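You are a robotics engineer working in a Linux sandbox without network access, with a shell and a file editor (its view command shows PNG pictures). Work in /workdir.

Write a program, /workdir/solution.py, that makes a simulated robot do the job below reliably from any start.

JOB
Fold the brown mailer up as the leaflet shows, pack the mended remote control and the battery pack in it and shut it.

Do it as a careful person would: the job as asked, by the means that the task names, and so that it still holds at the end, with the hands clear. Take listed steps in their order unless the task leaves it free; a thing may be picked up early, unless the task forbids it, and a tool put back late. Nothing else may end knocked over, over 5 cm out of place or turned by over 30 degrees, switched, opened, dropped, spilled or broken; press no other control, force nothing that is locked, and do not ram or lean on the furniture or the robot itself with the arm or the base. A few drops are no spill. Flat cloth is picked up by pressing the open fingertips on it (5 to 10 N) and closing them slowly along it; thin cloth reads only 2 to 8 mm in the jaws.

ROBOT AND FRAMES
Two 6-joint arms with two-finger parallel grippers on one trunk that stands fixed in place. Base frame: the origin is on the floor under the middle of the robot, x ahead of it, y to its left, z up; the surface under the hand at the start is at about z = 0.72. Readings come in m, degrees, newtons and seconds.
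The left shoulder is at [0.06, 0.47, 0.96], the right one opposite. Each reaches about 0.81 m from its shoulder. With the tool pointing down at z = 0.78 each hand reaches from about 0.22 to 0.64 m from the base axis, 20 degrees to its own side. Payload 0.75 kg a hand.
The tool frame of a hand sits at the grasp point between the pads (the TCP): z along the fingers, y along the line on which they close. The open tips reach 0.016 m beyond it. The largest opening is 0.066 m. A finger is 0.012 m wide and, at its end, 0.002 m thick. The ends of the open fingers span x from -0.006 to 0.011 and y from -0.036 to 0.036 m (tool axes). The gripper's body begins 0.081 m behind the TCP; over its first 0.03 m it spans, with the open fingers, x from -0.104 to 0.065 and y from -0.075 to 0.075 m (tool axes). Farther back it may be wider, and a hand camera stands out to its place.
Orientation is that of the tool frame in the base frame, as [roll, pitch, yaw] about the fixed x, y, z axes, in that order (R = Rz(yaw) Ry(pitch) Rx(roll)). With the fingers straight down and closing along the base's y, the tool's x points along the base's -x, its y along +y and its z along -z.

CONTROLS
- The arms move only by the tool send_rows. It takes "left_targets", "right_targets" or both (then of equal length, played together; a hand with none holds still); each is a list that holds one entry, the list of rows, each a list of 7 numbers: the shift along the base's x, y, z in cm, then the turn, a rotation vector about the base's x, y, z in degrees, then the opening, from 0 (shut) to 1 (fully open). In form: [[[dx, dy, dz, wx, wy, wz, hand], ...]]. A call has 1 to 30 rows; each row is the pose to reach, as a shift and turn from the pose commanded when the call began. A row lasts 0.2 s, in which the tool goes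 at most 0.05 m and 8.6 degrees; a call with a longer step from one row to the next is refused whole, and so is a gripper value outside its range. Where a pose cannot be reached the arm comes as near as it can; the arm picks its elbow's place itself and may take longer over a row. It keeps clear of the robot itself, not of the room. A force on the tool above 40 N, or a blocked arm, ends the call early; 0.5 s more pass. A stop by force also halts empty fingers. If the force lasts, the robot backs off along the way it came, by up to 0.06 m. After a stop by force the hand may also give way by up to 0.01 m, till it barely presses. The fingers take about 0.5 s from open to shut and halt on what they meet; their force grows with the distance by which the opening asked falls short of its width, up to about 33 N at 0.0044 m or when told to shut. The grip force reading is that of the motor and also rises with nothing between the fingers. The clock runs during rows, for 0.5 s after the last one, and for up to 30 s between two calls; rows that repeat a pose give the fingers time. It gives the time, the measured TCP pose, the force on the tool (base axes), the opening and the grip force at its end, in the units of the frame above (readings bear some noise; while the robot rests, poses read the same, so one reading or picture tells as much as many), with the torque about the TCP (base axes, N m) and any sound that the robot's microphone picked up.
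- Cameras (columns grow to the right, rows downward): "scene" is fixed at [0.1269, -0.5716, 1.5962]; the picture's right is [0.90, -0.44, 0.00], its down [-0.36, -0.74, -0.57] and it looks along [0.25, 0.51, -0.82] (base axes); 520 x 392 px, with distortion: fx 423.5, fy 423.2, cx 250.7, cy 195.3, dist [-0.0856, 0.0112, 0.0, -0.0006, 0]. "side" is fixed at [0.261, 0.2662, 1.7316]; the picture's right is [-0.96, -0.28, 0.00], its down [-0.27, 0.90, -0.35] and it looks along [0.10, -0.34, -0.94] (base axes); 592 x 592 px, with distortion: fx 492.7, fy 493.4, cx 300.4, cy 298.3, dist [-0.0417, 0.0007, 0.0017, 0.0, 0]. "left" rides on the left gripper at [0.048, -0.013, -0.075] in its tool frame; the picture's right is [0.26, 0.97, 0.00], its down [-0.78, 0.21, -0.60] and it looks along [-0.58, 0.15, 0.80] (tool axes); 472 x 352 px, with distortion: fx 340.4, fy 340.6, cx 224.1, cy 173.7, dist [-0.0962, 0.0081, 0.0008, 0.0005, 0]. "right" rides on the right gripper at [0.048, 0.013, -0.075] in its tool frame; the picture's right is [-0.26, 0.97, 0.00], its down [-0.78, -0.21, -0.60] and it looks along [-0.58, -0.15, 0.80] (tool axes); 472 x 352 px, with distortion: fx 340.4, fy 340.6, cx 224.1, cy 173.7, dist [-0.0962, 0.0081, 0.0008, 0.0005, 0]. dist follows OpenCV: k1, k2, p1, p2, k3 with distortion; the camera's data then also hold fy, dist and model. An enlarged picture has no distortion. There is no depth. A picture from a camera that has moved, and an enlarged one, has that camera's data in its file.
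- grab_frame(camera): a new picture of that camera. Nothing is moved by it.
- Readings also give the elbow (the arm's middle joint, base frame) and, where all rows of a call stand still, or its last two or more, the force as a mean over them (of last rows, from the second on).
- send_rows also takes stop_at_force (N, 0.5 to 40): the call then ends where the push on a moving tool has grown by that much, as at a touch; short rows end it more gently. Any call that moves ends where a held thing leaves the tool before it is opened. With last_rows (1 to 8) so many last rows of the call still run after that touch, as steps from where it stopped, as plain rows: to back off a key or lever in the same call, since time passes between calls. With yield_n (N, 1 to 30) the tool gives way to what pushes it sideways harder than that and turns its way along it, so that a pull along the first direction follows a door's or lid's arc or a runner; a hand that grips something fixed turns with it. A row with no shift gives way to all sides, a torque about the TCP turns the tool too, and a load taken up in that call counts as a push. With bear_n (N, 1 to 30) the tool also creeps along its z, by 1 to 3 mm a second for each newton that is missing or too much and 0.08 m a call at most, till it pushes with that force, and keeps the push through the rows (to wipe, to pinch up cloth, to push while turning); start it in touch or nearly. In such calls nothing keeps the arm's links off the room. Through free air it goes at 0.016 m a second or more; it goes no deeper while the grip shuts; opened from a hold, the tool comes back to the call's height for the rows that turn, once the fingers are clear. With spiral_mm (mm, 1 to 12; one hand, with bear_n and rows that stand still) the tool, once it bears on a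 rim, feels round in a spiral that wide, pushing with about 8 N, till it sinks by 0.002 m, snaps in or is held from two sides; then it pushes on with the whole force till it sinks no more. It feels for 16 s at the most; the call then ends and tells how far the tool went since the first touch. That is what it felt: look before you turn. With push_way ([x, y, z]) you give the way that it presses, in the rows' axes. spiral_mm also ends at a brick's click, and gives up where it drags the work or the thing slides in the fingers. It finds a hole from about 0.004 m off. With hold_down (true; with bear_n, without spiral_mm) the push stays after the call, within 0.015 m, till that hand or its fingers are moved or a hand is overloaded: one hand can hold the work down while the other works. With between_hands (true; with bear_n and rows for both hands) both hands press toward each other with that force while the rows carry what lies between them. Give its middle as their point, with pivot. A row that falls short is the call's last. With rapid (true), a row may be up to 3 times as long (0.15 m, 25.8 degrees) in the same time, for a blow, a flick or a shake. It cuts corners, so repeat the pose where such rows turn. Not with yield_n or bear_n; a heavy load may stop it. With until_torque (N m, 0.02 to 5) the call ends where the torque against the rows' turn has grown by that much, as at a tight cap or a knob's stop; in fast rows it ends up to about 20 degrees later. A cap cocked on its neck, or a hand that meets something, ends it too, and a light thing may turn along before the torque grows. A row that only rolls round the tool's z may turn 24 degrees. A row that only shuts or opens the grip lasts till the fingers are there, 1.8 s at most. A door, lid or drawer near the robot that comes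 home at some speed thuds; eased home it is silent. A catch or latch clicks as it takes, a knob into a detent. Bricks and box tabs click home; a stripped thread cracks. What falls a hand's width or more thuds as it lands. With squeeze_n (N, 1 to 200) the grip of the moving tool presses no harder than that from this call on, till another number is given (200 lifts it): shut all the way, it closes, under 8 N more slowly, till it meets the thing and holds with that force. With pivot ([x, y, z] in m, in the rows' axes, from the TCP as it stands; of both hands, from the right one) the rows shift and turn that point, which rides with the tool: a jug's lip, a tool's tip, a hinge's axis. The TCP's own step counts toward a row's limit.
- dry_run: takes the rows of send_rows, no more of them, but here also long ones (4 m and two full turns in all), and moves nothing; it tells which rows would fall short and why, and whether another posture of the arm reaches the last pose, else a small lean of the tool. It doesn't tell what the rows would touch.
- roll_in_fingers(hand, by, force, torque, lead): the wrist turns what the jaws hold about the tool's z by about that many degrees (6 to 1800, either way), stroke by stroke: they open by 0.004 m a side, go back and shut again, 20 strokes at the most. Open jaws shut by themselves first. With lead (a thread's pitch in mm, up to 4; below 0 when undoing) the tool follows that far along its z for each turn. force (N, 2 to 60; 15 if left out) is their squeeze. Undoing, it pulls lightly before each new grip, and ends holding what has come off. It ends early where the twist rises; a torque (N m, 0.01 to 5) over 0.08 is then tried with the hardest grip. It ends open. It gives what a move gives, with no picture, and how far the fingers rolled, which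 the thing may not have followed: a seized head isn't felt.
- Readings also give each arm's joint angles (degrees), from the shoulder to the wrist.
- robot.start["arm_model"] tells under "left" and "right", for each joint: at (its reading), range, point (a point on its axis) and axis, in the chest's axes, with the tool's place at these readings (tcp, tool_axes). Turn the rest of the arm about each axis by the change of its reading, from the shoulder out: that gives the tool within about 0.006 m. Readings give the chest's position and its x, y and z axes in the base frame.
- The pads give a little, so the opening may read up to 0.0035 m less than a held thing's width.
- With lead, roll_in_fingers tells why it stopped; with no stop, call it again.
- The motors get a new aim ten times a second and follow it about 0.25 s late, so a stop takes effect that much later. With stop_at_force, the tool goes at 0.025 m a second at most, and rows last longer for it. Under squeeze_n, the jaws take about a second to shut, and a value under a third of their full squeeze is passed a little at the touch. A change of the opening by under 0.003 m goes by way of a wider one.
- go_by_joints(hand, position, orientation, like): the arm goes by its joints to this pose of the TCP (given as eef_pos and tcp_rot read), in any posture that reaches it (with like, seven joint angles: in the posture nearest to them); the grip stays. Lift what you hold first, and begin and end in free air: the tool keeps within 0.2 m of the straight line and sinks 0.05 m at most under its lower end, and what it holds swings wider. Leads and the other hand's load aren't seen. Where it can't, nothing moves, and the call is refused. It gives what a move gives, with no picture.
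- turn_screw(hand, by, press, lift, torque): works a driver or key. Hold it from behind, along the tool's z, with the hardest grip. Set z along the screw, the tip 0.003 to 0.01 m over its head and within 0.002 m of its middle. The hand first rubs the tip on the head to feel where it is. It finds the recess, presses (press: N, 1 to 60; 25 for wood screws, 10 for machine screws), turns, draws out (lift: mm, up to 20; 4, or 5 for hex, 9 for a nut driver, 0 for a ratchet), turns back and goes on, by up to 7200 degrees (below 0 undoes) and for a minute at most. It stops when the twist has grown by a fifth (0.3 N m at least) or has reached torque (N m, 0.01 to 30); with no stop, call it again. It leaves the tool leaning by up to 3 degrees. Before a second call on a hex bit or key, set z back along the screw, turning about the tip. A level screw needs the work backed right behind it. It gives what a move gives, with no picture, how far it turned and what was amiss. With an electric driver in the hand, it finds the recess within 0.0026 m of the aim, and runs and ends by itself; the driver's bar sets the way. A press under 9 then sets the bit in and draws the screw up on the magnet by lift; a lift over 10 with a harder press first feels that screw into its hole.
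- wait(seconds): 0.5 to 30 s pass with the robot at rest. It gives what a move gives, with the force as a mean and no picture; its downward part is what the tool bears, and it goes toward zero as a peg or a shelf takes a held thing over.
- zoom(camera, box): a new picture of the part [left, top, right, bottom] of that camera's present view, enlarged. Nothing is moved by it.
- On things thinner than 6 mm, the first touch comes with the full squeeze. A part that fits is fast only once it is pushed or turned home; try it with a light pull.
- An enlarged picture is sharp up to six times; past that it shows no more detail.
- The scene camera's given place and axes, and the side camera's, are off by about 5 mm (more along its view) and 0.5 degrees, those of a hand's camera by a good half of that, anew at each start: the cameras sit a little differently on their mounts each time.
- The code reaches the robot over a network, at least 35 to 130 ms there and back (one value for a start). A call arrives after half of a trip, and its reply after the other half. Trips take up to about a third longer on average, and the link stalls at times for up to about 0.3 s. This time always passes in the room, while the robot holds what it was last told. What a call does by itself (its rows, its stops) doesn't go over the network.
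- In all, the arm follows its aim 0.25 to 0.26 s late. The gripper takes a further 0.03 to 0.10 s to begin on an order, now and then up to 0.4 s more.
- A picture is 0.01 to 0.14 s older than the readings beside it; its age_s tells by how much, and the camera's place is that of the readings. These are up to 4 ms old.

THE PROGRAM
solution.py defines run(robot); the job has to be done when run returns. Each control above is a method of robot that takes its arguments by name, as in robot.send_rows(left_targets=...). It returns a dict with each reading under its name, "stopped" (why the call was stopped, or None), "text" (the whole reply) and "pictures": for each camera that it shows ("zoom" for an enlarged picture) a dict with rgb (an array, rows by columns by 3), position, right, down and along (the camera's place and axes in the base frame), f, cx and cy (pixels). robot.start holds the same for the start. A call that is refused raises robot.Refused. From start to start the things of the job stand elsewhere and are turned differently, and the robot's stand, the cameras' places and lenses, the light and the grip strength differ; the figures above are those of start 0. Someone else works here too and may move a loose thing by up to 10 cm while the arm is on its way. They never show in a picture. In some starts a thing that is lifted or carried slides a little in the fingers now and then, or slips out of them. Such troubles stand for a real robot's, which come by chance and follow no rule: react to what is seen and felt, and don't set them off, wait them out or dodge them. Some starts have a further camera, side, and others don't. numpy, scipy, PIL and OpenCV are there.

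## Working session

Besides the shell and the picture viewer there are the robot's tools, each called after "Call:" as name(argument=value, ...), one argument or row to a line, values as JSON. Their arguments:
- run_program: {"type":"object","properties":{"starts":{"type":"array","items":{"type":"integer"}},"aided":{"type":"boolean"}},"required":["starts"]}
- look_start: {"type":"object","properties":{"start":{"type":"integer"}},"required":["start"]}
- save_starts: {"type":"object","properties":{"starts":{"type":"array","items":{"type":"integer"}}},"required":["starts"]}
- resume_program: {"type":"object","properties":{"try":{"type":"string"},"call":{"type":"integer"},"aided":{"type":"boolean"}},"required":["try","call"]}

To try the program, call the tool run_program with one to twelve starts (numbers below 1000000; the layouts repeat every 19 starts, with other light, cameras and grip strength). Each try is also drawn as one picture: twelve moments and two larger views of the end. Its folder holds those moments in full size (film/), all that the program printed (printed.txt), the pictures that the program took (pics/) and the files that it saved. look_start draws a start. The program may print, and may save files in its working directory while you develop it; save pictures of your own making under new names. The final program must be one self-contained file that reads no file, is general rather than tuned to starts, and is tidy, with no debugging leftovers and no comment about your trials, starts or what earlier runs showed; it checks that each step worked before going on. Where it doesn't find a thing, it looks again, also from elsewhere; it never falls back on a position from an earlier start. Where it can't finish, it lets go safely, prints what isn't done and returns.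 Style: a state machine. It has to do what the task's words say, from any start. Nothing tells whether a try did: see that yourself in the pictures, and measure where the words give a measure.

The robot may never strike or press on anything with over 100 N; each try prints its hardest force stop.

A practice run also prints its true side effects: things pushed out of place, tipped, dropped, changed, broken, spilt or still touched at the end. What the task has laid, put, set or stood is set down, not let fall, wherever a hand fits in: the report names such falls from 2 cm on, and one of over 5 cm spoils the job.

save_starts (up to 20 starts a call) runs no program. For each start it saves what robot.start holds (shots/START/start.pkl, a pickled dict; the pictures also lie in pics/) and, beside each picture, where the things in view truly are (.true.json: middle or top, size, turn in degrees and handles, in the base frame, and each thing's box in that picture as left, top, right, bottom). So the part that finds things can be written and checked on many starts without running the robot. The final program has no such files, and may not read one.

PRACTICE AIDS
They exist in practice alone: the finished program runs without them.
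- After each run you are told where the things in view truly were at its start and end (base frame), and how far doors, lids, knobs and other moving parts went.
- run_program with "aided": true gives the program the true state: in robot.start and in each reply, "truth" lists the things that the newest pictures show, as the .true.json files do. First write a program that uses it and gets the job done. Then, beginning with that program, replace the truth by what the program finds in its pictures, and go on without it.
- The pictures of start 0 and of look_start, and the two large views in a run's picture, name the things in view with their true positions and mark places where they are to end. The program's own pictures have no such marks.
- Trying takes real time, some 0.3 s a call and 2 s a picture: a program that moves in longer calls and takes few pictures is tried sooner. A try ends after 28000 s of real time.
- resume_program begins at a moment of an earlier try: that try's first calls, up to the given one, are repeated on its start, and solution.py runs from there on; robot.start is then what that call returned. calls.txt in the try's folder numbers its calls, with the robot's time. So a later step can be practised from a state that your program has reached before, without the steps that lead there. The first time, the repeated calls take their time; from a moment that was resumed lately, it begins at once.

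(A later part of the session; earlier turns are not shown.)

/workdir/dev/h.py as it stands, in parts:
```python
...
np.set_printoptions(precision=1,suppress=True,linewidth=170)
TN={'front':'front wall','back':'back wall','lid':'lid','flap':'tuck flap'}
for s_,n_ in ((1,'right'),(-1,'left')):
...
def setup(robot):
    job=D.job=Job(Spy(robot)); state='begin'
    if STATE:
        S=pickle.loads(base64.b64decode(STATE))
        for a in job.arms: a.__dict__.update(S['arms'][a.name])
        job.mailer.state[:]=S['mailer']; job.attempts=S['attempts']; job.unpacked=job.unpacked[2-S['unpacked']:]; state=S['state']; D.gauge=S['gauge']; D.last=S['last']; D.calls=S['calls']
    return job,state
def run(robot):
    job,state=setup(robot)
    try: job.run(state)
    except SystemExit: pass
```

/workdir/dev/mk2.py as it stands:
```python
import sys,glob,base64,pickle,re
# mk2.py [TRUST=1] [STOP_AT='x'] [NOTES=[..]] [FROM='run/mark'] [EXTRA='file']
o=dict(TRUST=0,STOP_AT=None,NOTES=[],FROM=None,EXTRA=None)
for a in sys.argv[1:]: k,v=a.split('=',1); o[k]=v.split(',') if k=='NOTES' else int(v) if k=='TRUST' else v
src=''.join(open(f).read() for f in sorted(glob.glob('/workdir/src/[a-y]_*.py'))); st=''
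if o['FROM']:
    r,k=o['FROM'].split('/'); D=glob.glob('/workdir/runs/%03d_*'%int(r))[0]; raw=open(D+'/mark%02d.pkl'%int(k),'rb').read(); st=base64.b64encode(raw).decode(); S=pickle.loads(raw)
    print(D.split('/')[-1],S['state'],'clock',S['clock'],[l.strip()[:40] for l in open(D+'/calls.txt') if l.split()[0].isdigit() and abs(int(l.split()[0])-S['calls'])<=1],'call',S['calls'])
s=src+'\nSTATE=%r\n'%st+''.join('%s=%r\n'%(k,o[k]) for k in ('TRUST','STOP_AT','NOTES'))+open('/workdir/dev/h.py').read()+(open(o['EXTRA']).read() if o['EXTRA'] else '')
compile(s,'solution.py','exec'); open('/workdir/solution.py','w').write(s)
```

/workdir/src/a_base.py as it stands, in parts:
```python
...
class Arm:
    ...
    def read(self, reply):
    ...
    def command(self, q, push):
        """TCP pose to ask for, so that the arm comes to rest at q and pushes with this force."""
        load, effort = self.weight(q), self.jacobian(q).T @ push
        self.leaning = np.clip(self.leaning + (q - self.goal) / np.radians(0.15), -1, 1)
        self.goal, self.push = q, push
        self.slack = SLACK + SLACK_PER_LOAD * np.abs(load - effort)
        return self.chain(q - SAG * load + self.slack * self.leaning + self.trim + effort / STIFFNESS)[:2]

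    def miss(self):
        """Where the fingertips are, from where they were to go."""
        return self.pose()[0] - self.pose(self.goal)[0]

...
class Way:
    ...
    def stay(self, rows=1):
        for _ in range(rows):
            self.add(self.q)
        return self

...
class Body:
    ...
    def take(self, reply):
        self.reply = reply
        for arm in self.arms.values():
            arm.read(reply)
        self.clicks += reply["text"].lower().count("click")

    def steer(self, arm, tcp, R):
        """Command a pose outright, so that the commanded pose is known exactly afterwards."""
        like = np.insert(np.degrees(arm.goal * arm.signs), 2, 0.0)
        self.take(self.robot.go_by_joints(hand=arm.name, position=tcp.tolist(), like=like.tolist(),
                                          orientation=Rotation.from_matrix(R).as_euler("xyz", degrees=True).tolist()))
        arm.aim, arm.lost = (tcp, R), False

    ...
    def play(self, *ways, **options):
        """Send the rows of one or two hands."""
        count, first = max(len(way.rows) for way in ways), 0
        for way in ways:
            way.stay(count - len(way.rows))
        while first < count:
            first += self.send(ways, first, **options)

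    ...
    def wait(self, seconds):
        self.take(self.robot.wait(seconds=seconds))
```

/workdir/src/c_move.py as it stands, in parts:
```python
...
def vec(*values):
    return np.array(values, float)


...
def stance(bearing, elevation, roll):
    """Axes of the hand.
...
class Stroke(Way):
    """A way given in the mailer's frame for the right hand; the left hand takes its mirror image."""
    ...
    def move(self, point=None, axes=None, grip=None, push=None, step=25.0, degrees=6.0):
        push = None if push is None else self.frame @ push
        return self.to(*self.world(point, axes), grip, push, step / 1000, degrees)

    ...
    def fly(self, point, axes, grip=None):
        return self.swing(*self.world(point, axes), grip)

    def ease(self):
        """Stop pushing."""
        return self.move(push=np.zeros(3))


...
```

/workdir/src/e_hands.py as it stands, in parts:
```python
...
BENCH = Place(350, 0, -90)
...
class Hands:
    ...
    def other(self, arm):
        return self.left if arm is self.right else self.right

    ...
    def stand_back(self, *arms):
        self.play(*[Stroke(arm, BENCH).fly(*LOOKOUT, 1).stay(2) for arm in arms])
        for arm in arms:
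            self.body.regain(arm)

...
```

Call:
run_program(
  starts=[0,1,2],
  aided=true,
)

```text
start 0: the program ran to its end; ended at 48 s after 40 calls; force stops 0; side effects: none; picture: runs/075_start0/film.png
truly, at the start (base frame, m): brown mailer middle [0.339, 0.045, 0.721], turned -97.0 degrees; mended remote control middle [0.27, -0.321, 0.728], turned -86.0 degrees; brown mailer inside top [0.343, 0.044, 0.723], turned -97.0 degrees; battery pack middle [0.475, -0.362, 0.728], turned -88.0 degrees; brown mailer back wall middle [0.428, 0.034, 0.721], turned to -0.0 degrees (shut 90.0, open 0.0); brown mailer front wall middle [0.25, 0.055, 0.721], turned to 0.0 degrees (shut 90.0, open 0.0); brown mailer left outer wall middle [0.354, 0.173, 0.721], turned to -0.0 degrees (shut 90.0, open 0.0); brown mailer right outer wall middle [0.324, -0.083, 0.721], turned to -0.0 degrees (shut 90.0, open 0.0); brown mailer left back ear middle [0.441, 0.155, 0.721], turned to 0.0 degrees (shut 90.0, open 0.0); brown mailer right back ear middle [0.412, -0.086, 0.721], turned to 0.0 degrees (shut 90.0, open 0.0); brown mailer left front ear middle [0.265, 0.175, 0.721], turned to -0.0 degrees (shut 90.0, open 0.0); brown mailer left wall top middle [0.358, 0.206, 0.721], turned to 0.0 degrees (shut 90.0, open 0.0); brown mailer right front ear middle [0.237, -0.065, 0.721], turned to -0.0 degrees (shut 90.0, open 0.0); brown mailer lid middle [0.515, 0.024, 0.721], turned to -0.0 degrees (shut 90.0, open 0.0); brown mailer right wall top middle [0.32, -0.117, 0.721], turned to 0.0 degrees (shut 90.0, open 0.0); brown mailer right inner wall middle [0.316, -0.15, 0.721], turned to 0.0 degrees (shut 90.0, open 0.0)
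truly, at the end (base frame, m): brown mailer middle [0.339, 0.045, 0.721], turned -97.0 degrees; mended remote control middle [0.27, -0.321, 0.728], turned -86.0 degrees; brown mailer inside top [0.343, 0.044, 0.723], turned -97.0 degrees; battery pack middle [0.475, -0.362, 0.728], turned -88.0 degrees; brown mailer right inner wall middle [0.316, -0.15, 0.721], turned to 0.0 degrees (shut 90.0, open 0.0); brown mailer right wall top middle [0.32, -0.117, 0.721], turned to 0.0 degrees (shut 90.0, open 0.0); brown mailer right outer wall middle [0.324, -0.083, 0.721], turned to -0.0 degrees (shut 90.0, open 0.0); brown mailer right back ear middle [0.412, -0.086, 0.721], turned to 0.0 degrees (shut 90.0, open 0.0); brown mailer right front ear middle [0.237, -0.065, 0.721], turned to -0.0 degrees (shut 90.0, open 0.0); brown mailer right lid wing middle [0.503, -0.085, 0.721], turned to 0.0 degrees (shut 90.0, open 0.0); brown mailer left inner wall middle [0.362, 0.239, 0.721], turned to 0.0 degrees (shut 90.0, open 0.0); brown mailer left wall top middle [0.358, 0.206, 0.721], turned to 0.0 degrees (shut 90.0, open 0.0); brown mailer left outer wall middle [0.354, 0.173, 0.721], turned to -0.0 degrees (shut 90.0, open 0.0); brown mailer left front ear middle [0.265, 0.175, 0.721], turned to -0.0 degrees (shut 90.0, open 0.0); brown mailer back wall middle [0.428, 0.034, 0.721], turned to -0.0 degrees (shut 90.0, open 0.0); brown mailer front wall middle [0.25, 0.055, 0.721], turned to 0.0 degrees (shut 90.0, open 0.0)
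truly, parts that move: brown mailer back wall turns from 90 (shut) to 0 (open) degrees: -0 at the start, -0 to -0 on the way, -0 at the end; brown mailer front wall turns from 90 (shut) to 0 (open) degrees: 0 at the start, 0 to 0 on the way, 0 at the end; brown mailer left outer wall turns from 90 (shut) to 0 (open) degrees: -0 at the start, -0 to -0 on the way, -0 at the end; brown mailer right outer wall turns from 90 (shut) to 0 (open) degrees: -0 at the start, -0 to -0 on the way, -0 at the end; brown mailer left back ear turns from 90 (shut) to 0 (open) degrees: 0 at the start, 0 to 0 on the way, 0 at the end; brown mailer right back ear turns from 90 (shut) to 0 (open) degrees: 0 at the start, 0 to 0 on the way, 0 at the end; brown mailer left front ear turns from 90 (shut) to 0 (open) degrees: -0 at the start, -0 to -0 on the way, -0 at the end; brown mailer left wall top turns from 90 (shut) to 0 (open) degrees: 0 at the start, 0 to 0 on the way, 0 at the end
survey01 gauge [ 1.6  3.  -0. ] [array([-1.2,  0.1,  0.1,  4.1, -0.6, -5.8]), array([-0.1,  0.2,  0.2,  0.5, -0.8, -0.4])]
look02 34s [340.3  47.7 -96.7]  | err [-0.   0.1  0. ]  
before [ 326.6  235.5 1029. ] [ 316.5 -263.   775.4]
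joints [ 326.7  235.1 1029. ] [ 316.1 -263.1  775. ]
wait [ 326.8  235.  1029.1] [ 315.9 -263.2  774.9]
joints [ 326.9  235.  1029.2] [ 315.8 -263.3  774.8]
wait [ 327.1  234.9 1029.4] [ 315.6 -263.4  774.6]
   STOP stopped in row 10 (right hand): the force on the tool changed by as much as
stop [ 327.1  235.  1029.5] [ 313.2 -264.7  738. ]
wait [ 327.1  235.2 1029.5] [ 313.2 -264.7  738.1]
still [ 327.1  235.2 1029.5] [ 313.2 -264.7  738.1]
still [ 327.1  235.2 1029.6] [ 313.2 -264.7  738.1]

start 1: the program ran to its end; ended at 46 s after 40 calls; force stops 0; side effects: none; picture: runs/075_start1/film.png
truly, at the start (base frame, m): brown mailer middle [0.324, -0.006, 0.721], turned -129.0 degrees; mended remote control middle [0.304, -0.343, 0.728], turned -63.0 degrees; brown mailer inside top [0.327, -0.008, 0.723], turned -129.0 degrees; battery pack middle [0.454, -0.37, 0.728], turned -108.0 degrees; brown mailer front wall middle [0.255, 0.05, 0.721], turned to 0.0 degrees (shut 90.0, open 0.0); brown mailer right outer wall middle [0.244, -0.106, 0.721], turned to -0.0 degrees (shut 90.0, open 0.0); brown mailer right front ear middle [0.18, -0.045, 0.721], turned to -0.0 degrees (shut 90.0, open 0.0); brown mailer back wall middle [0.394, -0.061, 0.721], turned to -0.0 degrees (shut 90.0, open 0.0); brown mailer right wall top middle [0.223, -0.133, 0.721], turned to 0.0 degrees (shut 90.0, open 0.0); brown mailer right back ear middle [0.318, -0.155, 0.721], turned to 0.0 degrees (shut 90.0, open 0.0); brown mailer left outer wall middle [0.405, 0.095, 0.721], turned to -0.0 degrees (shut 90.0, open 0.0); brown mailer left front ear middle [0.331, 0.144, 0.721], turned to -0.0 degrees (shut 90.0, open 0.0); brown mailer right inner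 wall middle [0.202, -0.159, 0.721], turned to 0.0 degrees (shut 90.0, open 0.0); brown mailer left back ear middle [0.469, 0.034, 0.721], turned to 0.0 degrees (shut 90.0, open 0.0); brown mailer left wall top middle [0.426, 0.122, 0.721], turned to 0.0 degrees (shut 90.0, open 0.0); brown mailer right lid wing middle [0.395, -0.202, 0.721], turned to 0.0 degrees (shut 90.0, open 0.0)
truly, at the end (base frame, m): brown mailer middle [0.324, -0.006, 0.721], turned -129.0 degrees; mended remote control middle [0.304, -0.343, 0.728], turned -63.0 degrees; brown mailer inside top [0.327, -0.008, 0.723], turned -129.0 degrees; battery pack middle [0.454, -0.37, 0.728], turned -108.0 degrees; brown mailer right lid wing middle [0.395, -0.202, 0.721], turned to 0.0 degrees (shut 90.0, open 0.0); brown mailer right back ear middle [0.318, -0.155, 0.721], turned to 0.0 degrees (shut 90.0, open 0.0); brown mailer right inner wall middle [0.202, -0.159, 0.721], turned to 0.0 degrees (shut 90.0, open 0.0); brown mailer right wall top middle [0.223, -0.133, 0.721], turned to 0.0 degrees (shut 90.0, open 0.0); brown mailer right outer wall middle [0.244, -0.106, 0.721], turned to -0.0 degrees (shut 90.0, open 0.0); brown mailer lid middle [0.463, -0.116, 0.721], turned to -0.0 degrees (shut 90.0, open 0.0); brown mailer back wall middle [0.394, -0.061, 0.721], turned to -0.0 degrees (shut 90.0, open 0.0); brown mailer tuck flap middle [0.529, -0.169, 0.721], turned to -0.0 degrees (shut 90.0, open 0.0); brown mailer right front ear middle [0.18, -0.045, 0.721], turned to -0.0 degrees (shut 90.0, open 0.0); brown mailer left lid wing middle [0.532, -0.031, 0.721], turned to 0.0 degrees (shut 90.0, open 0.0); brown mailer left front ear middle [0.331, 0.144, 0.721], turned to -0.0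 degrees (shut 90.0, open 0.0); brown mailer front wall middle [0.255, 0.05, 0.721], turned to 0.0 degrees (shut 90.0, open 0.0)
truly, parts that move: brown mailer front wall turns from 90 (shut) to 0 (open) degrees: 0 at the start, 0 to 0 on the way, 0 at the end; brown mailer right outer wall turns from 90 (shut) to 0 (open) degrees: -0 at the start, -0 to -0 on the way, -0 at the end; brown mailer right front ear turns from 90 (shut) to 0 (open) degrees: -0 at the start, -0 to -0 on the way, -0 at the end; brown mailer back wall turns from 90 (shut) to 0 (open) degrees: -0 at the start, -0 to -0 on the way, -0 at the end; brown mailer right wall top turns from 90 (shut) to 0 (open) degrees: 0 at the start, 0 to 0 on the way, 0 at the end; brown mailer right back ear turns from 90 (shut) to 0 (open) degrees: 0 at the start, 0 to 0 on the way, 0 at the end; brown mailer left outer wall turns from 90 (shut) to 0 (open) degrees: -0 at the start, -0 to -0 on the way, -0 at the end; brown mailer left front ear turns from 90 (shut) to 0 (open) degrees: -0 at the start, -0 to -0 on the way, -0 at the end
survey01 gauge [-0.7 -2.6 -0.5] [array([-0. ,  0.3, -0.5, -1.7, -0.5, -3.9]), array([-0.4, -0.1,  0.1, -0.3,  1.2,  2.5])]
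look02 32s [ 323.7   -8.1 -129.2]  | err [-0.2 -0.1 -0. ]  
before [ 331.3  243.2 1025.1] [ 320.4 -262.6  776.1]
joints [ 331.4  243.1 1025.2] [ 319.7 -262.9  774.5]
wait [ 331.5  243.2 1025.1] [ 319.6 -262.9  774.4]
joints [ 331.6  243.1 1025.2] [ 319.6 -262.9  774.4]
wait [ 331.8  243.1 1025.4] [ 319.5 -262.8  774.3]
   STOP stopped in row 9 (right hand): the force on the tool changed by as much as 
stop [ 331.9  243.1 1025.5] [ 317.  -263.8  738.1]
wait [ 331.9  243.1 1025.5] [ 317.  -263.7  738.1]
still [ 331.9  243.1 1025.6] [ 317.  -263.7  738.1]
still [ 331.9  243.1 1025.6] [ 317.  -263.7  738.1]

start 2: the program ran to its end; ended at 48 s after 40 calls; force stops 0; side effects: none; picture: runs/075_start2/film.png
truly, at the start (base frame, m): brown mailer middle [0.326, 0.012, 0.721], turned -55.0 degrees; mended remote control middle [0.248, -0.323, 0.728], turned -93.0 degrees; brown mailer inside top [0.329, 0.014, 0.723], turned -55.0 degrees; battery pack middle [0.473, -0.335, 0.728], turned -110.0 degrees; brown mailer back wall middle [0.399, 0.064, 0.721], turned to -0.0 degrees (shut 90.0, open 0.0); brown mailer front wall middle [0.253, -0.04, 0.721], turned to 0.0 degrees (shut 90.0, open 0.0); brown mailer right outer wall middle [0.401, -0.093, 0.721], turned to -0.0 degrees (shut 90.0, open 0.0); brown mailer right back ear middle [0.468, -0.036, 0.721], turned to 0.0 degrees (shut 90.0, open 0.0); brown mailer left outer wall middle [0.251, 0.117, 0.721], turned to -0.0 degrees (shut 90.0, open 0.0); brown mailer left back ear middle [0.327, 0.162, 0.721], turned to 0.0 degrees (shut 90.0, open 0.0); brown mailer lid middle [0.47, 0.115, 0.721], turned to -0.0 degrees (shut 90.0, open 0.0); brown mailer right wall top middle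 [0.42, -0.121, 0.721], turned to 0.0 degrees (shut 90.0, open 0.0); brown mailer right front ear middle [0.324, -0.138, 0.721], turned to -0.0 degrees (shut 90.0, open 0.0); brown mailer left wall top middle [0.231, 0.145, 0.721], turned to 0.0 degrees (shut 90.0, open 0.0); brown mailer left front ear middle [0.184, 0.059, 0.721], turned to -0.0 degrees (shut 90.0, open 0.0); brown mailer right lid wing middle [0.535, 0.026, 0.721], turned to 0.0 degrees (shut 90.0, open 0.0)
truly, at the end (base frame, m): brown mailer middle [0.326, 0.012, 0.721], turned -55.0 degrees; mended remote control middle [0.248, -0.323, 0.728], turned -93.0 degrees; brown mailer inside top [0.329, 0.014, 0.723], turned -55.0 degrees; battery pack middle [0.473, -0.335, 0.728], turned -110.0 degrees; brown mailer right front ear middle [0.324, -0.138, 0.721], turned to -0.0 degrees (shut 90.0, open 0.0); brown mailer right inner wall middle [0.44, -0.148, 0.721], turned to 0.0 degrees (shut 90.0, open 0.0); brown mailer right wall top middle [0.42, -0.121, 0.721], turned to 0.0 degrees (shut 90.0, open 0.0); brown mailer right outer wall middle [0.401, -0.093, 0.721], turned to -0.0 degrees (shut 90.0, open 0.0); brown mailer front wall middle [0.253, -0.04, 0.721], turned to 0.0 degrees (shut 90.0, open 0.0); brown mailer right back ear middle [0.468, -0.036, 0.721], turned to 0.0 degrees (shut 90.0, open 0.0); brown mailer left back ear middle [0.327, 0.162, 0.721], turned to 0.0 degrees (shut 90.0, open 0.0); brown mailer left lid wing middle [0.408, 0.205, 0.721], turned to 0.0 degrees (shut 90.0, open 0.0); brown mailer left inner wall middle [0.212, 0.172, 0.721], turned to 0.0 degrees (shut 90.0, open 0.0); brown mailer left wall top middle [0.231, 0.145, 0.721], turned to 0.0 degrees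 (shut 90.0, open 0.0); brown mailer back wall middle [0.399, 0.064, 0.721], turned to -0.0 degrees (shut 90.0, open 0.0); brown mailer left outer wall middle [0.251, 0.117, 0.721], turned to -0.0 degrees (shut 90.0, open 0.0)
truly, parts that move: brown mailer back wall turns from 90 (shut) to 0 (open) degrees: -0 at the start, -0 to -0 on the way, -0 at the end; brown mailer front wall turns from 90 (shut) to 0 (open) degrees: 0 at the start, 0 to 0 on the way, 0 at the end; brown mailer right outer wall turns from 90 (shut) to 0 (open) degrees: -0 at the start, -0 to -0 on the way, -0 at the end; brown mailer right back ear turns from 90 (shut) to 0 (open) degrees: 0 at the start, 0 to 0 on the way, 0 at the end; brown mailer left outer wall turns from 90 (shut) to 0 (open) degrees: -0 at the start, -0 to -0 on the way, -0 at the end; brown mailer left back ear turns from 90 (shut) to 0 (open) degrees: 0 at the start, 0 to 0 on the way, 0 at the end; brown mailer lid turns from 90 (shut) to 0 (open) degrees: -0 at the start, -0 to -0 on the way, -0 at the end; brown mailer right wall top turns from 90 (shut) to 0 (open) degrees: 0 at the start, 0 to 0 on the way, 0 at the end
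survey01 gauge [ 1.5 -3.1 -0.5] [array([-0.8,  0.3, -0.2,  1.2, -1.6,  1.8]), array([-0. , -0.1, -0.3, -1.4,  1.5,  0.6])]
look02 34s [327.5   9.  -55. ]  | err [-0.2 -0.1  0. ]  
before [ 325.7  245.1 1027.4] [ 323.8 -265.2  775.4]
joints [ 325.8  245.1 1027.5] [ 323.3 -264.6  775.3]
wait [ 326.2  244.8 1027.7] [ 322.9 -264.7  775.1]
joints [ 326.3  244.8 1027.7] [ 322.8 -264.7  775. ]
wait [ 326.4  244.7 1027.9] [ 322.4 -264.8  774.8]
   STOP stopped in row 9 (right hand): the force on the tool changed by as much as 
stop [ 326.6  244.6 1028. ] [ 319.3 -266.2  738.4]
wait [ 326.6  244.6 1028. ] [ 319.3 -266.1  738.4]
still [ 326.6  244.6 1028. ] [ 319.3 -266.1  738.4]
still [ 326.6  244.6 1028. ] [ 319.3 -266.1  738.4]
```

```bash
cd /workdir && cat > dev/t1.py <<'E'
def run(robot):
    job,state=setup(robot); L,R=job.arms; b=job.body
    job.stand_back(L,R)
    def rd(t): print(t,L.tcp*1000,L.force,R.tcp*1000,b.reply['text'][:0])
    job.play(Stroke(R,BENCH).fly(vec(260,-30,40),stance(0,70,0),0).stay(3),Stroke(L,BENCH).fly(vec(290,-30,40),stance(0,70,0),0).stay(3)); rd('before')
    job.play(Stroke(L,BENCH).move(vec(290,-30,3),step=8).move(push=-18*Z).stay(3)); rd('pressed'); b.wait(1); rd('wait')
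    b.steer(R,*R.command(R.goal,0*Z)); rd('joints'); b.wait(1); rd('wait')
    b.take(job.robot.send_rows(right_targets=[[[0,0,-0.5*k,0,0,0,0] for k in range(1,14)]],stop_at_force=6)); rd('stop'); print(b.reply['stopped']); print(b.reply['text'][:400]); b.wait(1); rd('wait')
    b.take(job.robot.send_rows(right_targets=[[[0,0,3,0,0,0,0]]])); rd('right up')
    job.play(Stroke(L,BENCH).ease().move(vec(290,-30,40)).stay(3)); rd('left up'); print(L.miss()*1000)
E
python3 dev/mk2.py TRUST=1 EXTRA=dev/t1.py
```

```text
(no output)
```

Call:
run_program(
  starts=[0],
  aided=true,
)

```text
start 0: the program ran to its end; ended at 21 s after 12 calls; force stops 0; side effects: none; picture: runs/076_start0/film.png
truly, at the start (base frame, m): brown mailer middle [0.339, 0.045, 0.721], turned -97.0 degrees; mended remote control middle [0.27, -0.321, 0.728], turned -86.0 degrees; brown mailer inside top [0.343, 0.044, 0.723], turned -97.0 degrees; battery pack middle [0.475, -0.362, 0.728], turned -88.0 degrees; brown mailer back wall middle [0.428, 0.034, 0.721], turned to -0.0 degrees (shut 90.0, open 0.0); brown mailer front wall middle [0.25, 0.055, 0.721], turned to 0.0 degrees (shut 90.0, open 0.0); brown mailer left outer wall middle [0.354, 0.173, 0.721], turned to -0.0 degrees (shut 90.0, open 0.0); brown mailer right outer wall middle [0.324, -0.083, 0.721], turned to -0.0 degrees (shut 90.0, open 0.0); brown mailer left back ear middle [0.441, 0.155, 0.721], turned to 0.0 degrees (shut 90.0, open 0.0); brown mailer right back ear middle [0.412, -0.086, 0.721], turned to 0.0 degrees (shut 90.0, open 0.0); brown mailer left front ear middle [0.265, 0.175, 0.721], turned to -0.0 degrees (shut 90.0, open 0.0); brown mailer left wall top middle [0.358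, 0.206, 0.721], turned to 0.0 degrees (shut 90.0, open 0.0); brown mailer right front ear middle [0.237, -0.065, 0.721], turned to -0.0 degrees (shut 90.0, open 0.0); brown mailer lid middle [0.515, 0.024, 0.721], turned to -0.0 degrees (shut 90.0, open 0.0); brown mailer right wall top middle [0.32, -0.117, 0.721], turned to 0.0 degrees (shut 90.0, open 0.0); brown mailer right inner wall middle [0.316, -0.15, 0.721], turned to 0.0 degrees (shut 90.0, open 0.0)
truly, at the end (base frame, m): brown mailer middle [0.339, 0.045, 0.721], turned -97.0 degrees; mended remote control middle [0.27, -0.321, 0.728], turned -86.0 degrees; brown mailer inside top [0.343, 0.044, 0.723], turned -97.0 degrees; battery pack middle [0.475, -0.362, 0.728], turned -88.0 degrees; brown mailer left inner wall middle [0.362, 0.239, 0.721], turned to 0.0 degrees (shut 90.0, open 0.0); brown mailer left wall top middle [0.358, 0.206, 0.721], turned to 0.0 degrees (shut 90.0, open 0.0); brown mailer right inner wall middle [0.316, -0.15, 0.721], turned to 0.0 degrees (shut 90.0, open 0.0); brown mailer left outer wall middle [0.354, 0.173, 0.721], turned to -0.0 degrees (shut 90.0, open 0.0); brown mailer left front ear middle [0.265, 0.175, 0.721], turned to -0.0 degrees (shut 90.0, open 0.0); brown mailer right wall top middle [0.32, -0.117, 0.721], turned to 0.0 degrees (shut 90.0, open 0.0); brown mailer right outer wall middle [0.324, -0.083, 0.721], turned to -0.0 degrees (shut 90.0, open 0.0); brown mailer left back ear middle [0.441, 0.155, 0.721], turned to 0.0 degrees (shut 90.0, open 0.0); brown mailer right back ear middle [0.412, -0.086, 0.721], turned to 0.0 degrees (shut 90.0, open 0.0); brown mailer right front ear middle [0.237, -0.065, 0.721], turned to -0.0 degrees (shut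 90.0, open 0.0); brown mailer front wall middle [0.25, 0.055, 0.721], turned to 0.0 degrees (shut 90.0, open 0.0); brown mailer right lid wing middle [0.503, -0.085, 0.721], turned to 0.0 degrees (shut 90.0, open 0.0)
truly, parts that move: brown mailer back wall turns from 90 (shut) to 0 (open) degrees: -0 at the start, -0 to -0 on the way, -0 at the end; brown mailer front wall turns from 90 (shut) to 0 (open) degrees: 0 at the start, 0 to 0 on the way, 0 at the end; brown mailer left outer wall turns from 90 (shut) to 0 (open) degrees: -0 at the start, -0 to -0 on the way, -0 at the end; brown mailer right outer wall turns from 90 (shut) to 0 (open) degrees: -0 at the start, -0 to -0 on the way, -0 at the end; brown mailer left back ear turns from 90 (shut) to 0 (open) degrees: 0 at the start, 0 to 0 on the way, 0 at the end; brown mailer right back ear turns from 90 (shut) to 0 (open) degrees: 0 at the start, 0 to 0 on the way, 0 at the end; brown mailer left front ear turns from 90 (shut) to 0 (open) degrees: -0 at the start, -0 to -0 on the way, -0 at the end; brown mailer left wall top turns from 90 (shut) to 0 (open) degrees: 0 at the start, 0 to 0 on the way, 0 at the end
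before [318.9 292.4 775. ] [ 0.9 -0.1  2. ] [ 320.1 -265.   776.5] 
pressed [318.2 293.1 740.5] [-5.3  2.5 29.2] [ 319.7 -265.2  776.2] 
wait [318.1 293.1 740.4] [-5.1  4.1 26.4] [ 319.5 -265.2  776.2] 
joints [318.1 293.1 740.4] [-6.4  4.3 27. ] [ 318.9 -264.   775.6] 
wait [318.1 293.1 740.4] [-6.7  4.6 27.1] [ 318.7 -263.9  774.8] 
   STOP stopped in row 10 (right hand): the force on the tool changed by as much as
stop [317.9 292.9 740.6] [-0.9  2.5  5.8] [ 316.6 -265.5  738.1] 
stopped in row 10 (right hand): the force on the tool changed by as much as was asked; the commanded pose now lies on the row's line, as far along as the tool got
clock: 16.4
left_eef_pos: [0.3179, 0.2929, 0.7406]
left_tcp_rot: [179.8, 20.0, 88.9]
left_wrist_force: [-0.9, 2.5, 5.8]
left_ft_torque: [0.12, 0.09, -0.01]
left_opening: 0.0
left_gripper_force: 23.3
left_joint angles: [22.8, 24.0, 0.0, 135.7, 57.1, 22.1, -122.1]
left_elbow: [0.2238, 0.3975, 1.2088]
right_eef_pos: [0.3166, -0.2655, 0.7381]
right_tcp_rot: [179.6, 19.8, -89.9]
right_wrist_force: [-1.
wait [317.9 293.  740.7] [0.6 1.1 3.5] [ 316.5 -265.4  738.1] 
right up [317.9 293.  740.7] [0.7 1.3 3.2] [ 316.6 -265.3  764.4] 
left up [322.4 288.9 784.9] [ 1.4 -0.8 -3. ] [ 315.7 -266.   764.8] 
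[ 2.6 -4.5  9.1]
```

```bash
cd /workdir && cat runs/076_start0/printed.txt
```

```text
before [318.9 292.4 775. ] [ 0.9 -0.1  2. ] [ 320.1 -265.   776.5] 
pressed [318.2 293.1 740.5] [-5.3  2.5 29.2] [ 319.7 -265.2  776.2] 
wait [318.1 293.1 740.4] [-5.1  4.1 26.4] [ 319.5 -265.2  776.2] 
joints [318.1 293.1 740.4] [-6.4  4.3 27. ] [ 318.9 -264.   775.6] 
wait [318.1 293.1 740.4] [-6.7  4.6 27.1] [ 318.7 -263.9  774.8] 
   STOP stopped in row 10 (right hand): the force on the tool changed by as much as
stop [317.9 292.9 740.6] [-0.9  2.5  5.8] [ 316.6 -265.5  738.1] 
stopped in row 10 (right hand): the force on the tool changed by as much as was asked; the commanded pose now lies on the row's line, as far along as the tool got
clock: 16.4
left_eef_pos: [0.3179, 0.2929, 0.7406]
left_tcp_rot: [179.8, 20.0, 88.9]
left_wrist_force: [-0.9, 2.5, 5.8]
left_ft_torque: [0.12, 0.09, -0.01]
left_opening: 0.0
left_gripper_force: 23.3
left_joint angles: [22.8, 24.0, 0.0, 135.7, 57.1, 22.1, -122.1]
left_elbow: [0.2238, 0.3975, 1.2088]
right_eef_pos: [0.3166, -0.2655, 0.7381]
right_tcp_rot: [179.6, 19.8, -89.9]
right_wrist_force: [-1.
wait [317.9 293.  740.7] [0.6 1.1 3.5] [ 316.5 -265.4  738.1] 
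right up [317.9 293.  740.7] [0.7 1.3 3.2] [ 316.6 -265.3  764.4] 
left up [322.4 288.9 784.9] [ 1.4 -0.8 -3. ] [ 315.7 -266.   764.8] 
[ 2.6 -4.5  9.1]
```

```bash
cd /workdir && python3 - <<'E'
s=open('dev/h.py').read()
s=s.replace("TN={'front'","_print=print\ndef print(*a,**k):\n    with open('log.txt','a') as f: _print(*a,file=f,**k)\nTN={'front'",1)
s=s.replace("    except SystemExit: pass","    except SystemExit: pass\n    except Exception: print(traceback.format_exc())\n    _print(open('log.txt').read().strip().split('\\n')[-1][:200])")
open('dev/h.py','w').write(s)
E
python3 dev/mk2.py TRUST=1 NOTES=pinch_up,raise_back,fold_front,fold_back,roll_side,raise_side,pack,shut_lid,fold_flap,fold_wing,slide
```

```text
(no output)
```

Call:
run_program(
  starts=[0,1,2],
  aided=true,
)

```text
start 0: the program ran to its end; ended at 373 s after 171 calls; force stops 0; side effects: none; picture: runs/077_start0/film.png
truly, at the start (base frame, m): brown mailer middle [0.339, 0.045, 0.721], turned -97.0 degrees; mended remote control middle [0.27, -0.321, 0.728], turned -86.0 degrees; brown mailer inside top [0.343, 0.044, 0.723], turned -97.0 degrees; battery pack middle [0.475, -0.362, 0.728], turned -88.0 degrees; brown mailer back wall middle [0.428, 0.034, 0.721], turned to -0.0 degrees (shut 90.0, open 0.0); brown mailer front wall middle [0.25, 0.055, 0.721], turned to 0.0 degrees (shut 90.0, open 0.0); brown mailer left outer wall middle [0.354, 0.173, 0.721], turned to -0.0 degrees (shut 90.0, open 0.0); brown mailer right outer wall middle [0.324, -0.083, 0.721], turned to -0.0 degrees (shut 90.0, open 0.0); brown mailer left back ear middle [0.441, 0.155, 0.721], turned to 0.0 degrees (shut 90.0, open 0.0); brown mailer right back ear middle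 [0.412, -0.086, 0.721], turned to 0.0 degrees (shut 90.0, open 0.0); brown mailer left front ear middle [0.265, 0.175, 0.721], turned to -0.0 degrees (shut 90.0, open 0.0); brown mailer left wall top middle [0.358, 0.206, 0.721], turned to 0.0 degrees (shut 90.0, open 0.0); brown mailer right front ear middle [0.237, -0.065, 0.721], turned to -0.0 degrees (shut 90.0, open 0.0); brown mailer lid middle [0.515, 0.024, 0.721], turned to -0.0 degrees (shut 90.0, open 0.0); brown mailer right wall top middle [0.32, -0.117, 0.721], turned to 0.0 degrees (shut 90.0, open 0.0); brown mailer right inner wall middle [0.316, -0.15, 0.721], turned to 0.0 degrees (shut 90.0, open 0.0)
truly, at the end (base frame, m): brown mailer middle [0.387, 0.001, 0.722], turned -88.0 degrees; mended remote control middle [0.27, -0.321, 0.728], turned -86.0 degrees; brown mailer inside top [0.391, 0.001, 0.723], turned -88.0 degrees; battery pack middle [0.475, -0.362, 0.728], turned -88.0 degrees; brown mailer left front ear middle [0.315, 0.119, 0.75], turned to -7.6 degrees (shut 90.0, open 0.0); brown mailer left inner wall middle [0.379, 0.196, 0.73], turned to -0.6 degrees (shut 90.0, open 0.0); brown mailer right inner wall middle [0.396, -0.194, 0.73], turned to -0.7 degrees (shut 90.0, open 0.0); brown mailer right front ear middle [0.354, -0.095, 0.754], turned to 90.0 degrees (shut 90.0, open 0.0); brown mailer left wall top middle [0.38, 0.164, 0.722], turned to 14.6 degrees (shut 90.0, open 0.0); brown mailer right wall top middle [0.394, -0.161, 0.722], turned to 14.2 degrees (shut 90.0, open 0.0); brown mailer left outer wall middle [0.382, 0.13, 0.722], turned to -0.0 degrees (shut 90.0, open 0.0); brown mailer right outer wall middle [0.393, -0.128, 0.722], turned to 0.0 degrees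 (shut 90.0, open 0.0); brown mailer left lid wing middle [0.537, 0.117, 0.793], turned to 0.0 degrees (shut 90.0, open 0.0); brown mailer left back ear middle [0.464, 0.126, 0.739], turned to 0.9 degrees (shut 90.0, open 0.0); brown mailer right back ear middle [0.47, -0.115, 0.746], turned to 19.6 degrees (shut 90.0, open 0.0); brown mailer right lid wing middle [0.547, -0.102, 0.792], turned to -1.1 degrees (shut 90.0, open 0.0)
truly, parts that move: brown mailer back wall turns from 90 (shut) to 0 (open) degrees: -0 at the start, -0 to 37.7 on the way, 36 at the end; brown mailer front wall turns from 90 (shut) to 0 (open) degrees: 0 at the start, 0 to 143.6 on the way, 81.6 at the end; brown mailer left outer wall turns from 90 (shut) to 0 (open) degrees: -0 at the start, -0.3 to 0.9 on the way, -0 at the end; brown mailer right outer wall turns from 90 (shut) to 0 (open) degrees: -0 at the start, -0.2 to 0.2 on the way, 0 at the end; brown mailer left back ear turns from 90 (shut) to 0 (open) degrees: 0 at the start, 0 to 1.3 on the way, 0.9 at the end; brown mailer right back ear turns from 90 (shut) to 0 (open) degrees: 0 at the start, -2.2 to 20.7 on the way, 19.6 at the end; brown mailer left front ear turns from 90 (shut) to 0 (open) degrees: -0 at the start, -20 to 1.3 on the way, -7.6 at the end; brown mailer left wall top turns from 90 (shut) to 0 (open) degrees: 0 at the start, 0 to 40.3 on the way, 14.6 at the end
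Not done: could not fold the right ears in; the steps from 'ears' on are left.

start 1: the program ran to its end; ended at 437 s after 195 calls; force stops 0; side effects: none; picture: runs/077_start1/film.png
truly, at the start (base frame, m): brown mailer middle [0.324, -0.006, 0.721], turned -129.0 degrees; mended remote control middle [0.304, -0.343, 0.728], turned -63.0 degrees; brown mailer inside top [0.327, -0.008, 0.723], turned -129.0 degrees; battery pack middle [0.454, -0.37, 0.728], turned -108.0 degrees; brown mailer front wall middle [0.255, 0.05, 0.721], turned to 0.0 degrees (shut 90.0, open 0.0); brown mailer right outer wall middle [0.244, -0.106, 0.721], turned to -0.0 degrees (shut 90.0, open 0.0); brown mailer right front ear middle [0.18, -0.045, 0.721], turned to -0.0 degrees (shut 90.0, open 0.0); brown mailer back wall middle [0.394, -0.061, 0.721], turned to -0.0 degrees (shut 90.0, open 0.0); brown mailer right wall top middle [0.223, -0.133, 0.721], turned to 0.0 degrees (shut 90.0, open 0.0); brown mailer right back ear middle [0.318, -0.155, 0.721], turned to 0.0 degrees (shut 90.0, open 0.0); brown mailer left outer wall middle [0.405, 0.095, 0.721], turned to -0.0 degrees (shut 90.0, open 0.0); brown mailer left front ear middle [0.331, 0.144, 0.721], turned to -0.0 degrees (shut 90.0, open 0.0); brown mailer right inner wall middle [0.202, -0.159, 0.721], turned to 0.0 degrees (shut 90.0, open 0.0); brown mailer left back ear middle [0.469, 0.034, 0.721], turned to 0.0 degrees (shut 90.0, open 0.0); brown mailer left wall top middle [0.426, 0.122, 0.721], turned to 0.0 degrees (shut 90.0, open 0.0); brown mailer right lid wing middle [0.395, -0.202, 0.721], turned to 0.0 degrees (shut 90.0, open 0.0)
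truly, at the end (base frame, m): brown mailer middle [0.379, 0.004, 0.722], turned -90.0 degrees; mended remote control middle [0.304, -0.343, 0.728], turned -63.0 degrees; brown mailer inside top [0.383, 0.004, 0.723], turned -90.0 degrees; battery pack middle [0.454, -0.37, 0.728], turned -108.0 degrees; brown mailer right inner wall middle [0.379, -0.191, 0.731], turned to -0.5 degrees (shut 90.0, open 0.0); brown mailer left inner wall middle [0.378, 0.199, 0.728], turned to -0.6 degrees (shut 90.0, open 0.0); brown mailer right wall top middle [0.379, -0.159, 0.722], turned to 14.6 degrees (shut 90.0, open 0.0); brown mailer left wall top middle [0.378, 0.167, 0.722], turned to 10.1 degrees (shut 90.0, open 0.0); brown mailer right outer wall middle [0.379, -0.125, 0.722], turned to 0.0 degrees (shut 90.0, open 0.0); brown mailer right back ear middle [0.455, -0.115, 0.747], turned to 23.6 degrees (shut 90.0, open 0.0); brown mailer right front ear middle [0.291, -0.118, 0.722], turned to 0.5 degrees (shut 90.0, open 0.0); brown mailer left outer wall middle [0.378, 0.133, 0.722], turned to -0.0 degrees (shut 90.0, open 0.0); brown mailer left front ear middle [0.29, 0.125, 0.722], turned to 0.8 degrees (shut 90.0, open 0.0); brown mailer right lid wing middle [0.534, -0.105, 0.793], turned to -0.5 degrees (shut 90.0, open 0.0); brown mailer left lid wing middle [0.533, 0.114, 0.793], turned to 0.0 degrees (shut 90.0, open 0.0); brown mailer left back ear middle [0.461, 0.125, 0.739], turned to 0.9 degrees (shut 90.0, open 0.0)
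truly, parts that move: brown mailer front wall turns from 90 (shut) to 0 (open) degrees: 0 at the start, 0 to 2.4 on the way, 0.1 at the end; brown mailer right outer wall turns from 90 (shut) to 0 (open) degrees: -0 at the start, -0.4 to 0.2 on the way, 0 at the end; brown mailer right front ear turns from 90 (shut) to 0 (open) degrees: -0 at the start, -0 to 0.6 on the way, 0.5 at the end; brown mailer back wall turns from 90 (shut) to 0 (open) degrees: -0 at the start, -0 to 37.4 on the way, 36.3 at the end; brown mailer right wall top turns from 90 (shut) to 0 (open) degrees: 0 at the start, 0 to 18.1 on the way, 14.6 at the end; brown mailer right back ear turns from 90 (shut) to 0 (open) degrees: 0 at the start, -3.5 to 24.6 on the way, 23.6 at the end; brown mailer left outer wall turns from 90 (shut) to 0 (open) degrees: -0 at the start, -0.2 to 1.3 on the way, -0 at the end; brown mailer left front ear turns from 90 (shut) to 0 (open) degrees: -0 at the start, -0 to 1.3 on the way, 0.8 at the end
Not done: could not fold the right ears in; the steps from 'ears' on are left.

start 2: the program ran to its end; ended at 387 s after 180 calls; force stops 0; side effects: none; picture: runs/077_start2/film.png
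truly, at the start (base frame, m): brown mailer middle [0.326, 0.012, 0.721], turned -55.0 degrees; mended remote control middle [0.248, -0.323, 0.728], turned -93.0 degrees; brown mailer inside top [0.329, 0.014, 0.723], turned -55.0 degrees; battery pack middle [0.473, -0.335, 0.728], turned -110.0 degrees; brown mailer back wall middle [0.399, 0.064, 0.721], turned to -0.0 degrees (shut 90.0, open 0.0); brown mailer front wall middle [0.253, -0.04, 0.721], turned to 0.0 degrees (shut 90.0, open 0.0); brown mailer right outer wall middle [0.401, -0.093, 0.721], turned to -0.0 degrees (shut 90.0, open 0.0); brown mailer right back ear middle [0.468, -0.036, 0.721], turned to 0.0 degrees (shut 90.0, open 0.0); brown mailer left outer wall middle [0.251, 0.117, 0.721], turned to -0.0 degrees (shut 90.0, open 0.0); brown mailer left back ear middle [0.327, 0.162, 0.721], turned to 0.0 degrees (shut 90.0, open 0.0); brown mailer lid middle [0.47, 0.115, 0.721], turned to -0.0 degrees (shut 90.0, open 0.0); brown mailer right wall top middle [0.42, -0.121, 0.721], turned to 0.0 degrees (shut 90.0, open 0.0); brown mailer right front ear middle [0.324, -0.138, 0.721], turned to -0.0 degrees (shut 90.0, open 0.0); brown mailer left wall top middle [0.231, 0.145, 0.721], turned to 0.0 degrees (shut 90.0, open 0.0); brown mailer left front ear middle [0.184, 0.059, 0.721], turned to -0.0 degrees (shut 90.0, open 0.0); brown mailer right lid wing middle [0.535, 0.026, 0.721], turned to 0.0 degrees (shut 90.0, open 0.0)
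truly, at the end (base frame, m): brown mailer middle [0.391, 0.009, 0.722], turned -84.0 degrees; mended remote control middle [0.248, -0.323, 0.728], turned -93.0 degrees; brown mailer inside top [0.395, 0.009, 0.723], turned -84.0 degrees; battery pack middle [0.473, -0.335, 0.728], turned -110.0 degrees; brown mailer left front ear middle [0.311, 0.123, 0.75], turned to -8.7 degrees (shut 90.0, open 0.0); brown mailer left inner wall middle [0.372, 0.203, 0.73], turned to -0.6 degrees (shut 90.0, open 0.0); brown mailer right front ear middle [0.362, -0.09, 0.755], turned to 87.6 degrees (shut 90.0, open 0.0); brown mailer right inner wall middle [0.41, -0.185, 0.729], turned to -0.5 degrees (shut 90.0, open 0.0); brown mailer left wall top middle [0.375, 0.171, 0.722], turned to 13.8 degrees (shut 90.0, open 0.0); brown mailer right wall top middle [0.407, -0.153, 0.722], turned to 12.2 degrees (shut 90.0, open 0.0); brown mailer left outer wall middle [0.378, 0.137, 0.722], turned to -0.0 degrees (shut 90.0, open 0.0); brown mailer right outer wall middle [0.403, -0.119, 0.722], turned to 0.0 degrees (shut 90.0, open 0.0); brown mailer left back ear middle [0.461, 0.138, 0.738], turned to 0.8 degrees (shut 90.0, open 0.0); brown mailer left lid wing middle [0.537, 0.133, 0.788], turned to 0.0 degrees (shut 90.0, open 0.0); brown mailer right back ear middle [0.481, -0.103, 0.744], turned to 16.4 degrees (shut 90.0, open 0.0); brown mailer front wall middle [0.327, 0.003, 0.751], turned to 80.0 degrees (shut 90.0, open 0.0)
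truly, parts that move: brown mailer back wall turns from 90 (shut) to 0 (open) degrees: -0 at the start, -0 to 37.7 on the way, 33.9 at the end; brown mailer front wall turns from 90 (shut) to 0 (open) degrees: 0 at the start, 0 to 144.3 on the way, 80 at the end; brown mailer right outer wall turns from 90 (shut) to 0 (open) degrees: -0 at the start, -0.2 to 0.4 on the way, 0 at the end; brown mailer right back ear turns from 90 (shut) to 0 (open) degrees: 0 at the start, -3.1 to 18.3 on the way, 16.4 at the end; brown mailer left outer wall turns from 90 (shut) to 0 (open) degrees: -0 at the start, -0.2 to 0.9 on the way, -0 at the end; brown mailer left back ear turns from 90 (shut) to 0 (open) degrees: 0 at the start, 0 to 2 on the way, 0.8 at the end; brown mailer lid turns from 90 (shut) to 0 (open) degrees: -0 at the start, -0 to 5.7 on the way, 0.2 at the end; brown mailer right wall top turns from 90 (shut) to 0 (open) degrees: 0 at the start, 0 to 16 on the way, 12.2 at the end
Not done: could not fold the right ears in; the steps from 'ears' on are left.
```

```bash
cd /workdir; for d in runs/077_*; do echo == $d; grep -v '^     ' $d/log.txt | cut -c1-200; done
```

```text
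== runs/077_start0
-- m1 begin (call 0)
survey01 gauge [ 1.6  2.8 -0. ] [array([-1.2,  0.2,  0. ,  4.1, -0.7, -5.8]), array([-0.1,  0.2,  0.2,  0.5, -0.8, -0.4])]
look02 34s [340.4  47.5 -96.7]  | err [-0.2 -0.2 -0. ]  
-- m2 side_creases (call 30)
look03 43s [317.3   3.8 -90.9]  | err [ 0.1 -0.   0. ]  
look04 63s [315.6   4.6 -90. ] Rt=14 | err [-0.2 -0.2 -0.1]  
look05 83s [313.7   4.8 -90.7] Lt=15 | err [-0.1 -0.1  0.1]  
-- m5 lid_up (call 59)
look06 123s [313.1   3.9 -91.3]  | err [-0.2  0.   0. ]  
-- m7 front_wall (call 76)
look07 135s [380.6  -0.2 -90.4]  | err [-0.5 -0.4  0. ]  
look08 151s [376.6  -0.2 -90. ] Rfe=0 Lfe=1 | err [-1.1  0.1  0.1]  
look09 186s [384.7   1.8 -88.6] Rfe=-8 Lfe=-8 | err [-0.4 -0.3  0. ] Rfe=10 Lfe=10 
-- m10 back_wall (call 108)
look10 227s [384.7   1.8 -88.6] Rbe=0 Lbe=1 | err [-0.5 -0.2  0. ]  
-- m12 ears (call 122)
look11 279s [388.6   2.9 -87.2] Rfe=90 Rbe=19 | err [-0.6 -0.  -0.1] Rbe=67 
look12 310s [388.9   2.6 -87.1] Rfe=90 Rbe=20 | err [-0.4 -0.   0. ] Rbe=66 
look13 342s [388.8   4.  -87.3] Rfe=90 Rbe=20 | err [-0.7 -0.   0. ] Rbe=66 
look14 373s [388.7   4.  -87.6] Rfe=90 Rbe=20 | err [-0.5 -0.2  0. ] Rbe=66 
Not done: could not fold the right ears in; the steps from 'ears' on are left.
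== runs/077_start1
-- m1 begin (call 0)
survey01 gauge [-0.3 -2.7 -0.6] [array([ 0. ,  0.3, -0.6, -1.6, -0.4, -3.9]), array([-0.4, -0.1,  0. , -0.3,  1.2,  2.5])]
look02 32s [ 324.    -8.1 -129.2]  | err [-0.1  0.1 -0. ]  
-- m2 side_creases (call 30)
look03 45s [318.9  -3.  -97.1]  | err [-0.1  0.1 -0. ]  
look04 53s [317.1   0.2 -92.4]  | err [-0.1  0.1  0. ]  
look05 73s [312.2  -0.5 -91.5] Rt=15 | err [-0.2  0.3 -0. ]  
look06 92s [310.   -1.8 -91.8] Lt=10 | err [-0.1  0.2 -0.1]  
-- m5 lid_up (call 65)
look07 131s [308.1  -3.2 -92.1]  | err [-0.2  0.2 -0. ]  
-- m7 front_wall (call 81)
look08 142s [373.2  -0.1 -90.8]  | err [-0.3  0.3  0. ]  
look09 151s [383.4  -1.2 -90. ]  | err [-0.3  0.2 -0. ]  
look10 167s [378.1  -0.5 -90. ] Rfe=0 Lfe=1 | err [-0.3  0.   0. ]  
look11 202s [379.8  -1.2 -89.2] Rfe=1 Lfe=1 | err [-0.5  0.3 -0.1]  
-- m10 back_wall (call 118)
look12 243s [379.3  -0.9 -89.3] Rbe=0 Lbe=1 | err [-0.8  0.2 -0. ]  
-- m12 ears (call 133)
look13 294s [379.5  -0.2 -89.5] Rfe=0 Rbe=23 | err [-0.8 -0.2 -0.1] Rfe=85 Rbe=63 
look14 342s [378.9   0.5 -89.9] Rfe=0 Rbe=24 | err [-0.7  0.2 -0. ] Rfe=86 Rbe=62 
look15 389s [378.7  -0.2 -90.2] Rfe=0 Rbe=24 | err [-0.8  0.1 -0. ] Rfe=85 Rbe=62 
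look16 437s [378.3   0.8 -90.4] Rfe=0 Rbe=24 | err [-0.5  0.  -0. ] Rfe=85 Rbe=62 
Not done: could not fold the right ears in; the steps from 'ears' on are left.
== runs/077_start2
-- m1 begin (call 0)
survey01 gauge [ 1.6 -2.9 -0.5] [array([-0.8,  0.3, -0.2,  1.3, -1.6,  1.8]), array([-0. , -0.1, -0.3, -1.4,  1.5,  0.6])]
look02 34s [327.5   9.1 -55. ]  | err [-0.2 -0.1  0. ]  
-- m2 side_creases (call 30)
look03 45s [318.6  -0.6 -86.6]  | err [-0.4 -0.2 -0. ]  
look04 54s [316.5  -0.  -89.1]  | err [-0.5 -0.2 -0. ]  
look05 73s [311.6  -1.8 -88.7] Rt=12 | err [-0.2  0.1  0.1]  
look06 93s [309.5  -1.6 -89.4] Lt=14 | err [-0.1 -0.4  0.1]  
-- m5 lid_up (call 64)
look07 133s [308.5  -0.5 -89.8]  | err [-0.3 -0.1 -0. ]  
-- m7 front_wall (call 80)
look08 143s [379.6   1.6 -89.5]  | err [-0.7 -0.1 -0. ]  
look09 160s [378.    2.9 -88.4] Rfe=0 Lfe=1 | err [-0.7 -0.3 -0. ]  
look10 194s [386.5   4.2 -87. ] Rfe=-9 Lfe=-9 | err [-0.8 -0.5 -0. ] Rfe=10 Lfe=11 
-- m10 back_wall (call 110)
look11 236s [386.4   4.4 -87.1] Rbe=0 Lbe=1 | err [-0.7 -0.4  0. ]  
-- m12 ears (call 125)
look12 288s [390.7   5.8 -85.5] Rfe=90 Rbe=15 | err [-0.5 -0.4  0.1] Rbe=71 
look13 320s [390.8   5.7 -85.4] Rfe=90 Rbe=15 | err [-0.6 -0.5  0. ] Rbe=70 
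look14 354s [391.6   5.5 -85.1] front=80 Rfe=76 Rbe=16 | err [-0.6 -0.3  0.1] Rfe=13 Rbe=70 
look15 387s [392.3   5.5 -84.9] front=80 Rfe=88 Rbe=16 | err [-0.6 -0.6  0. ] Rfe=-10 Rbe=69 
Not done: could not fold the right ears in; the steps from 'ears' on are left.
```

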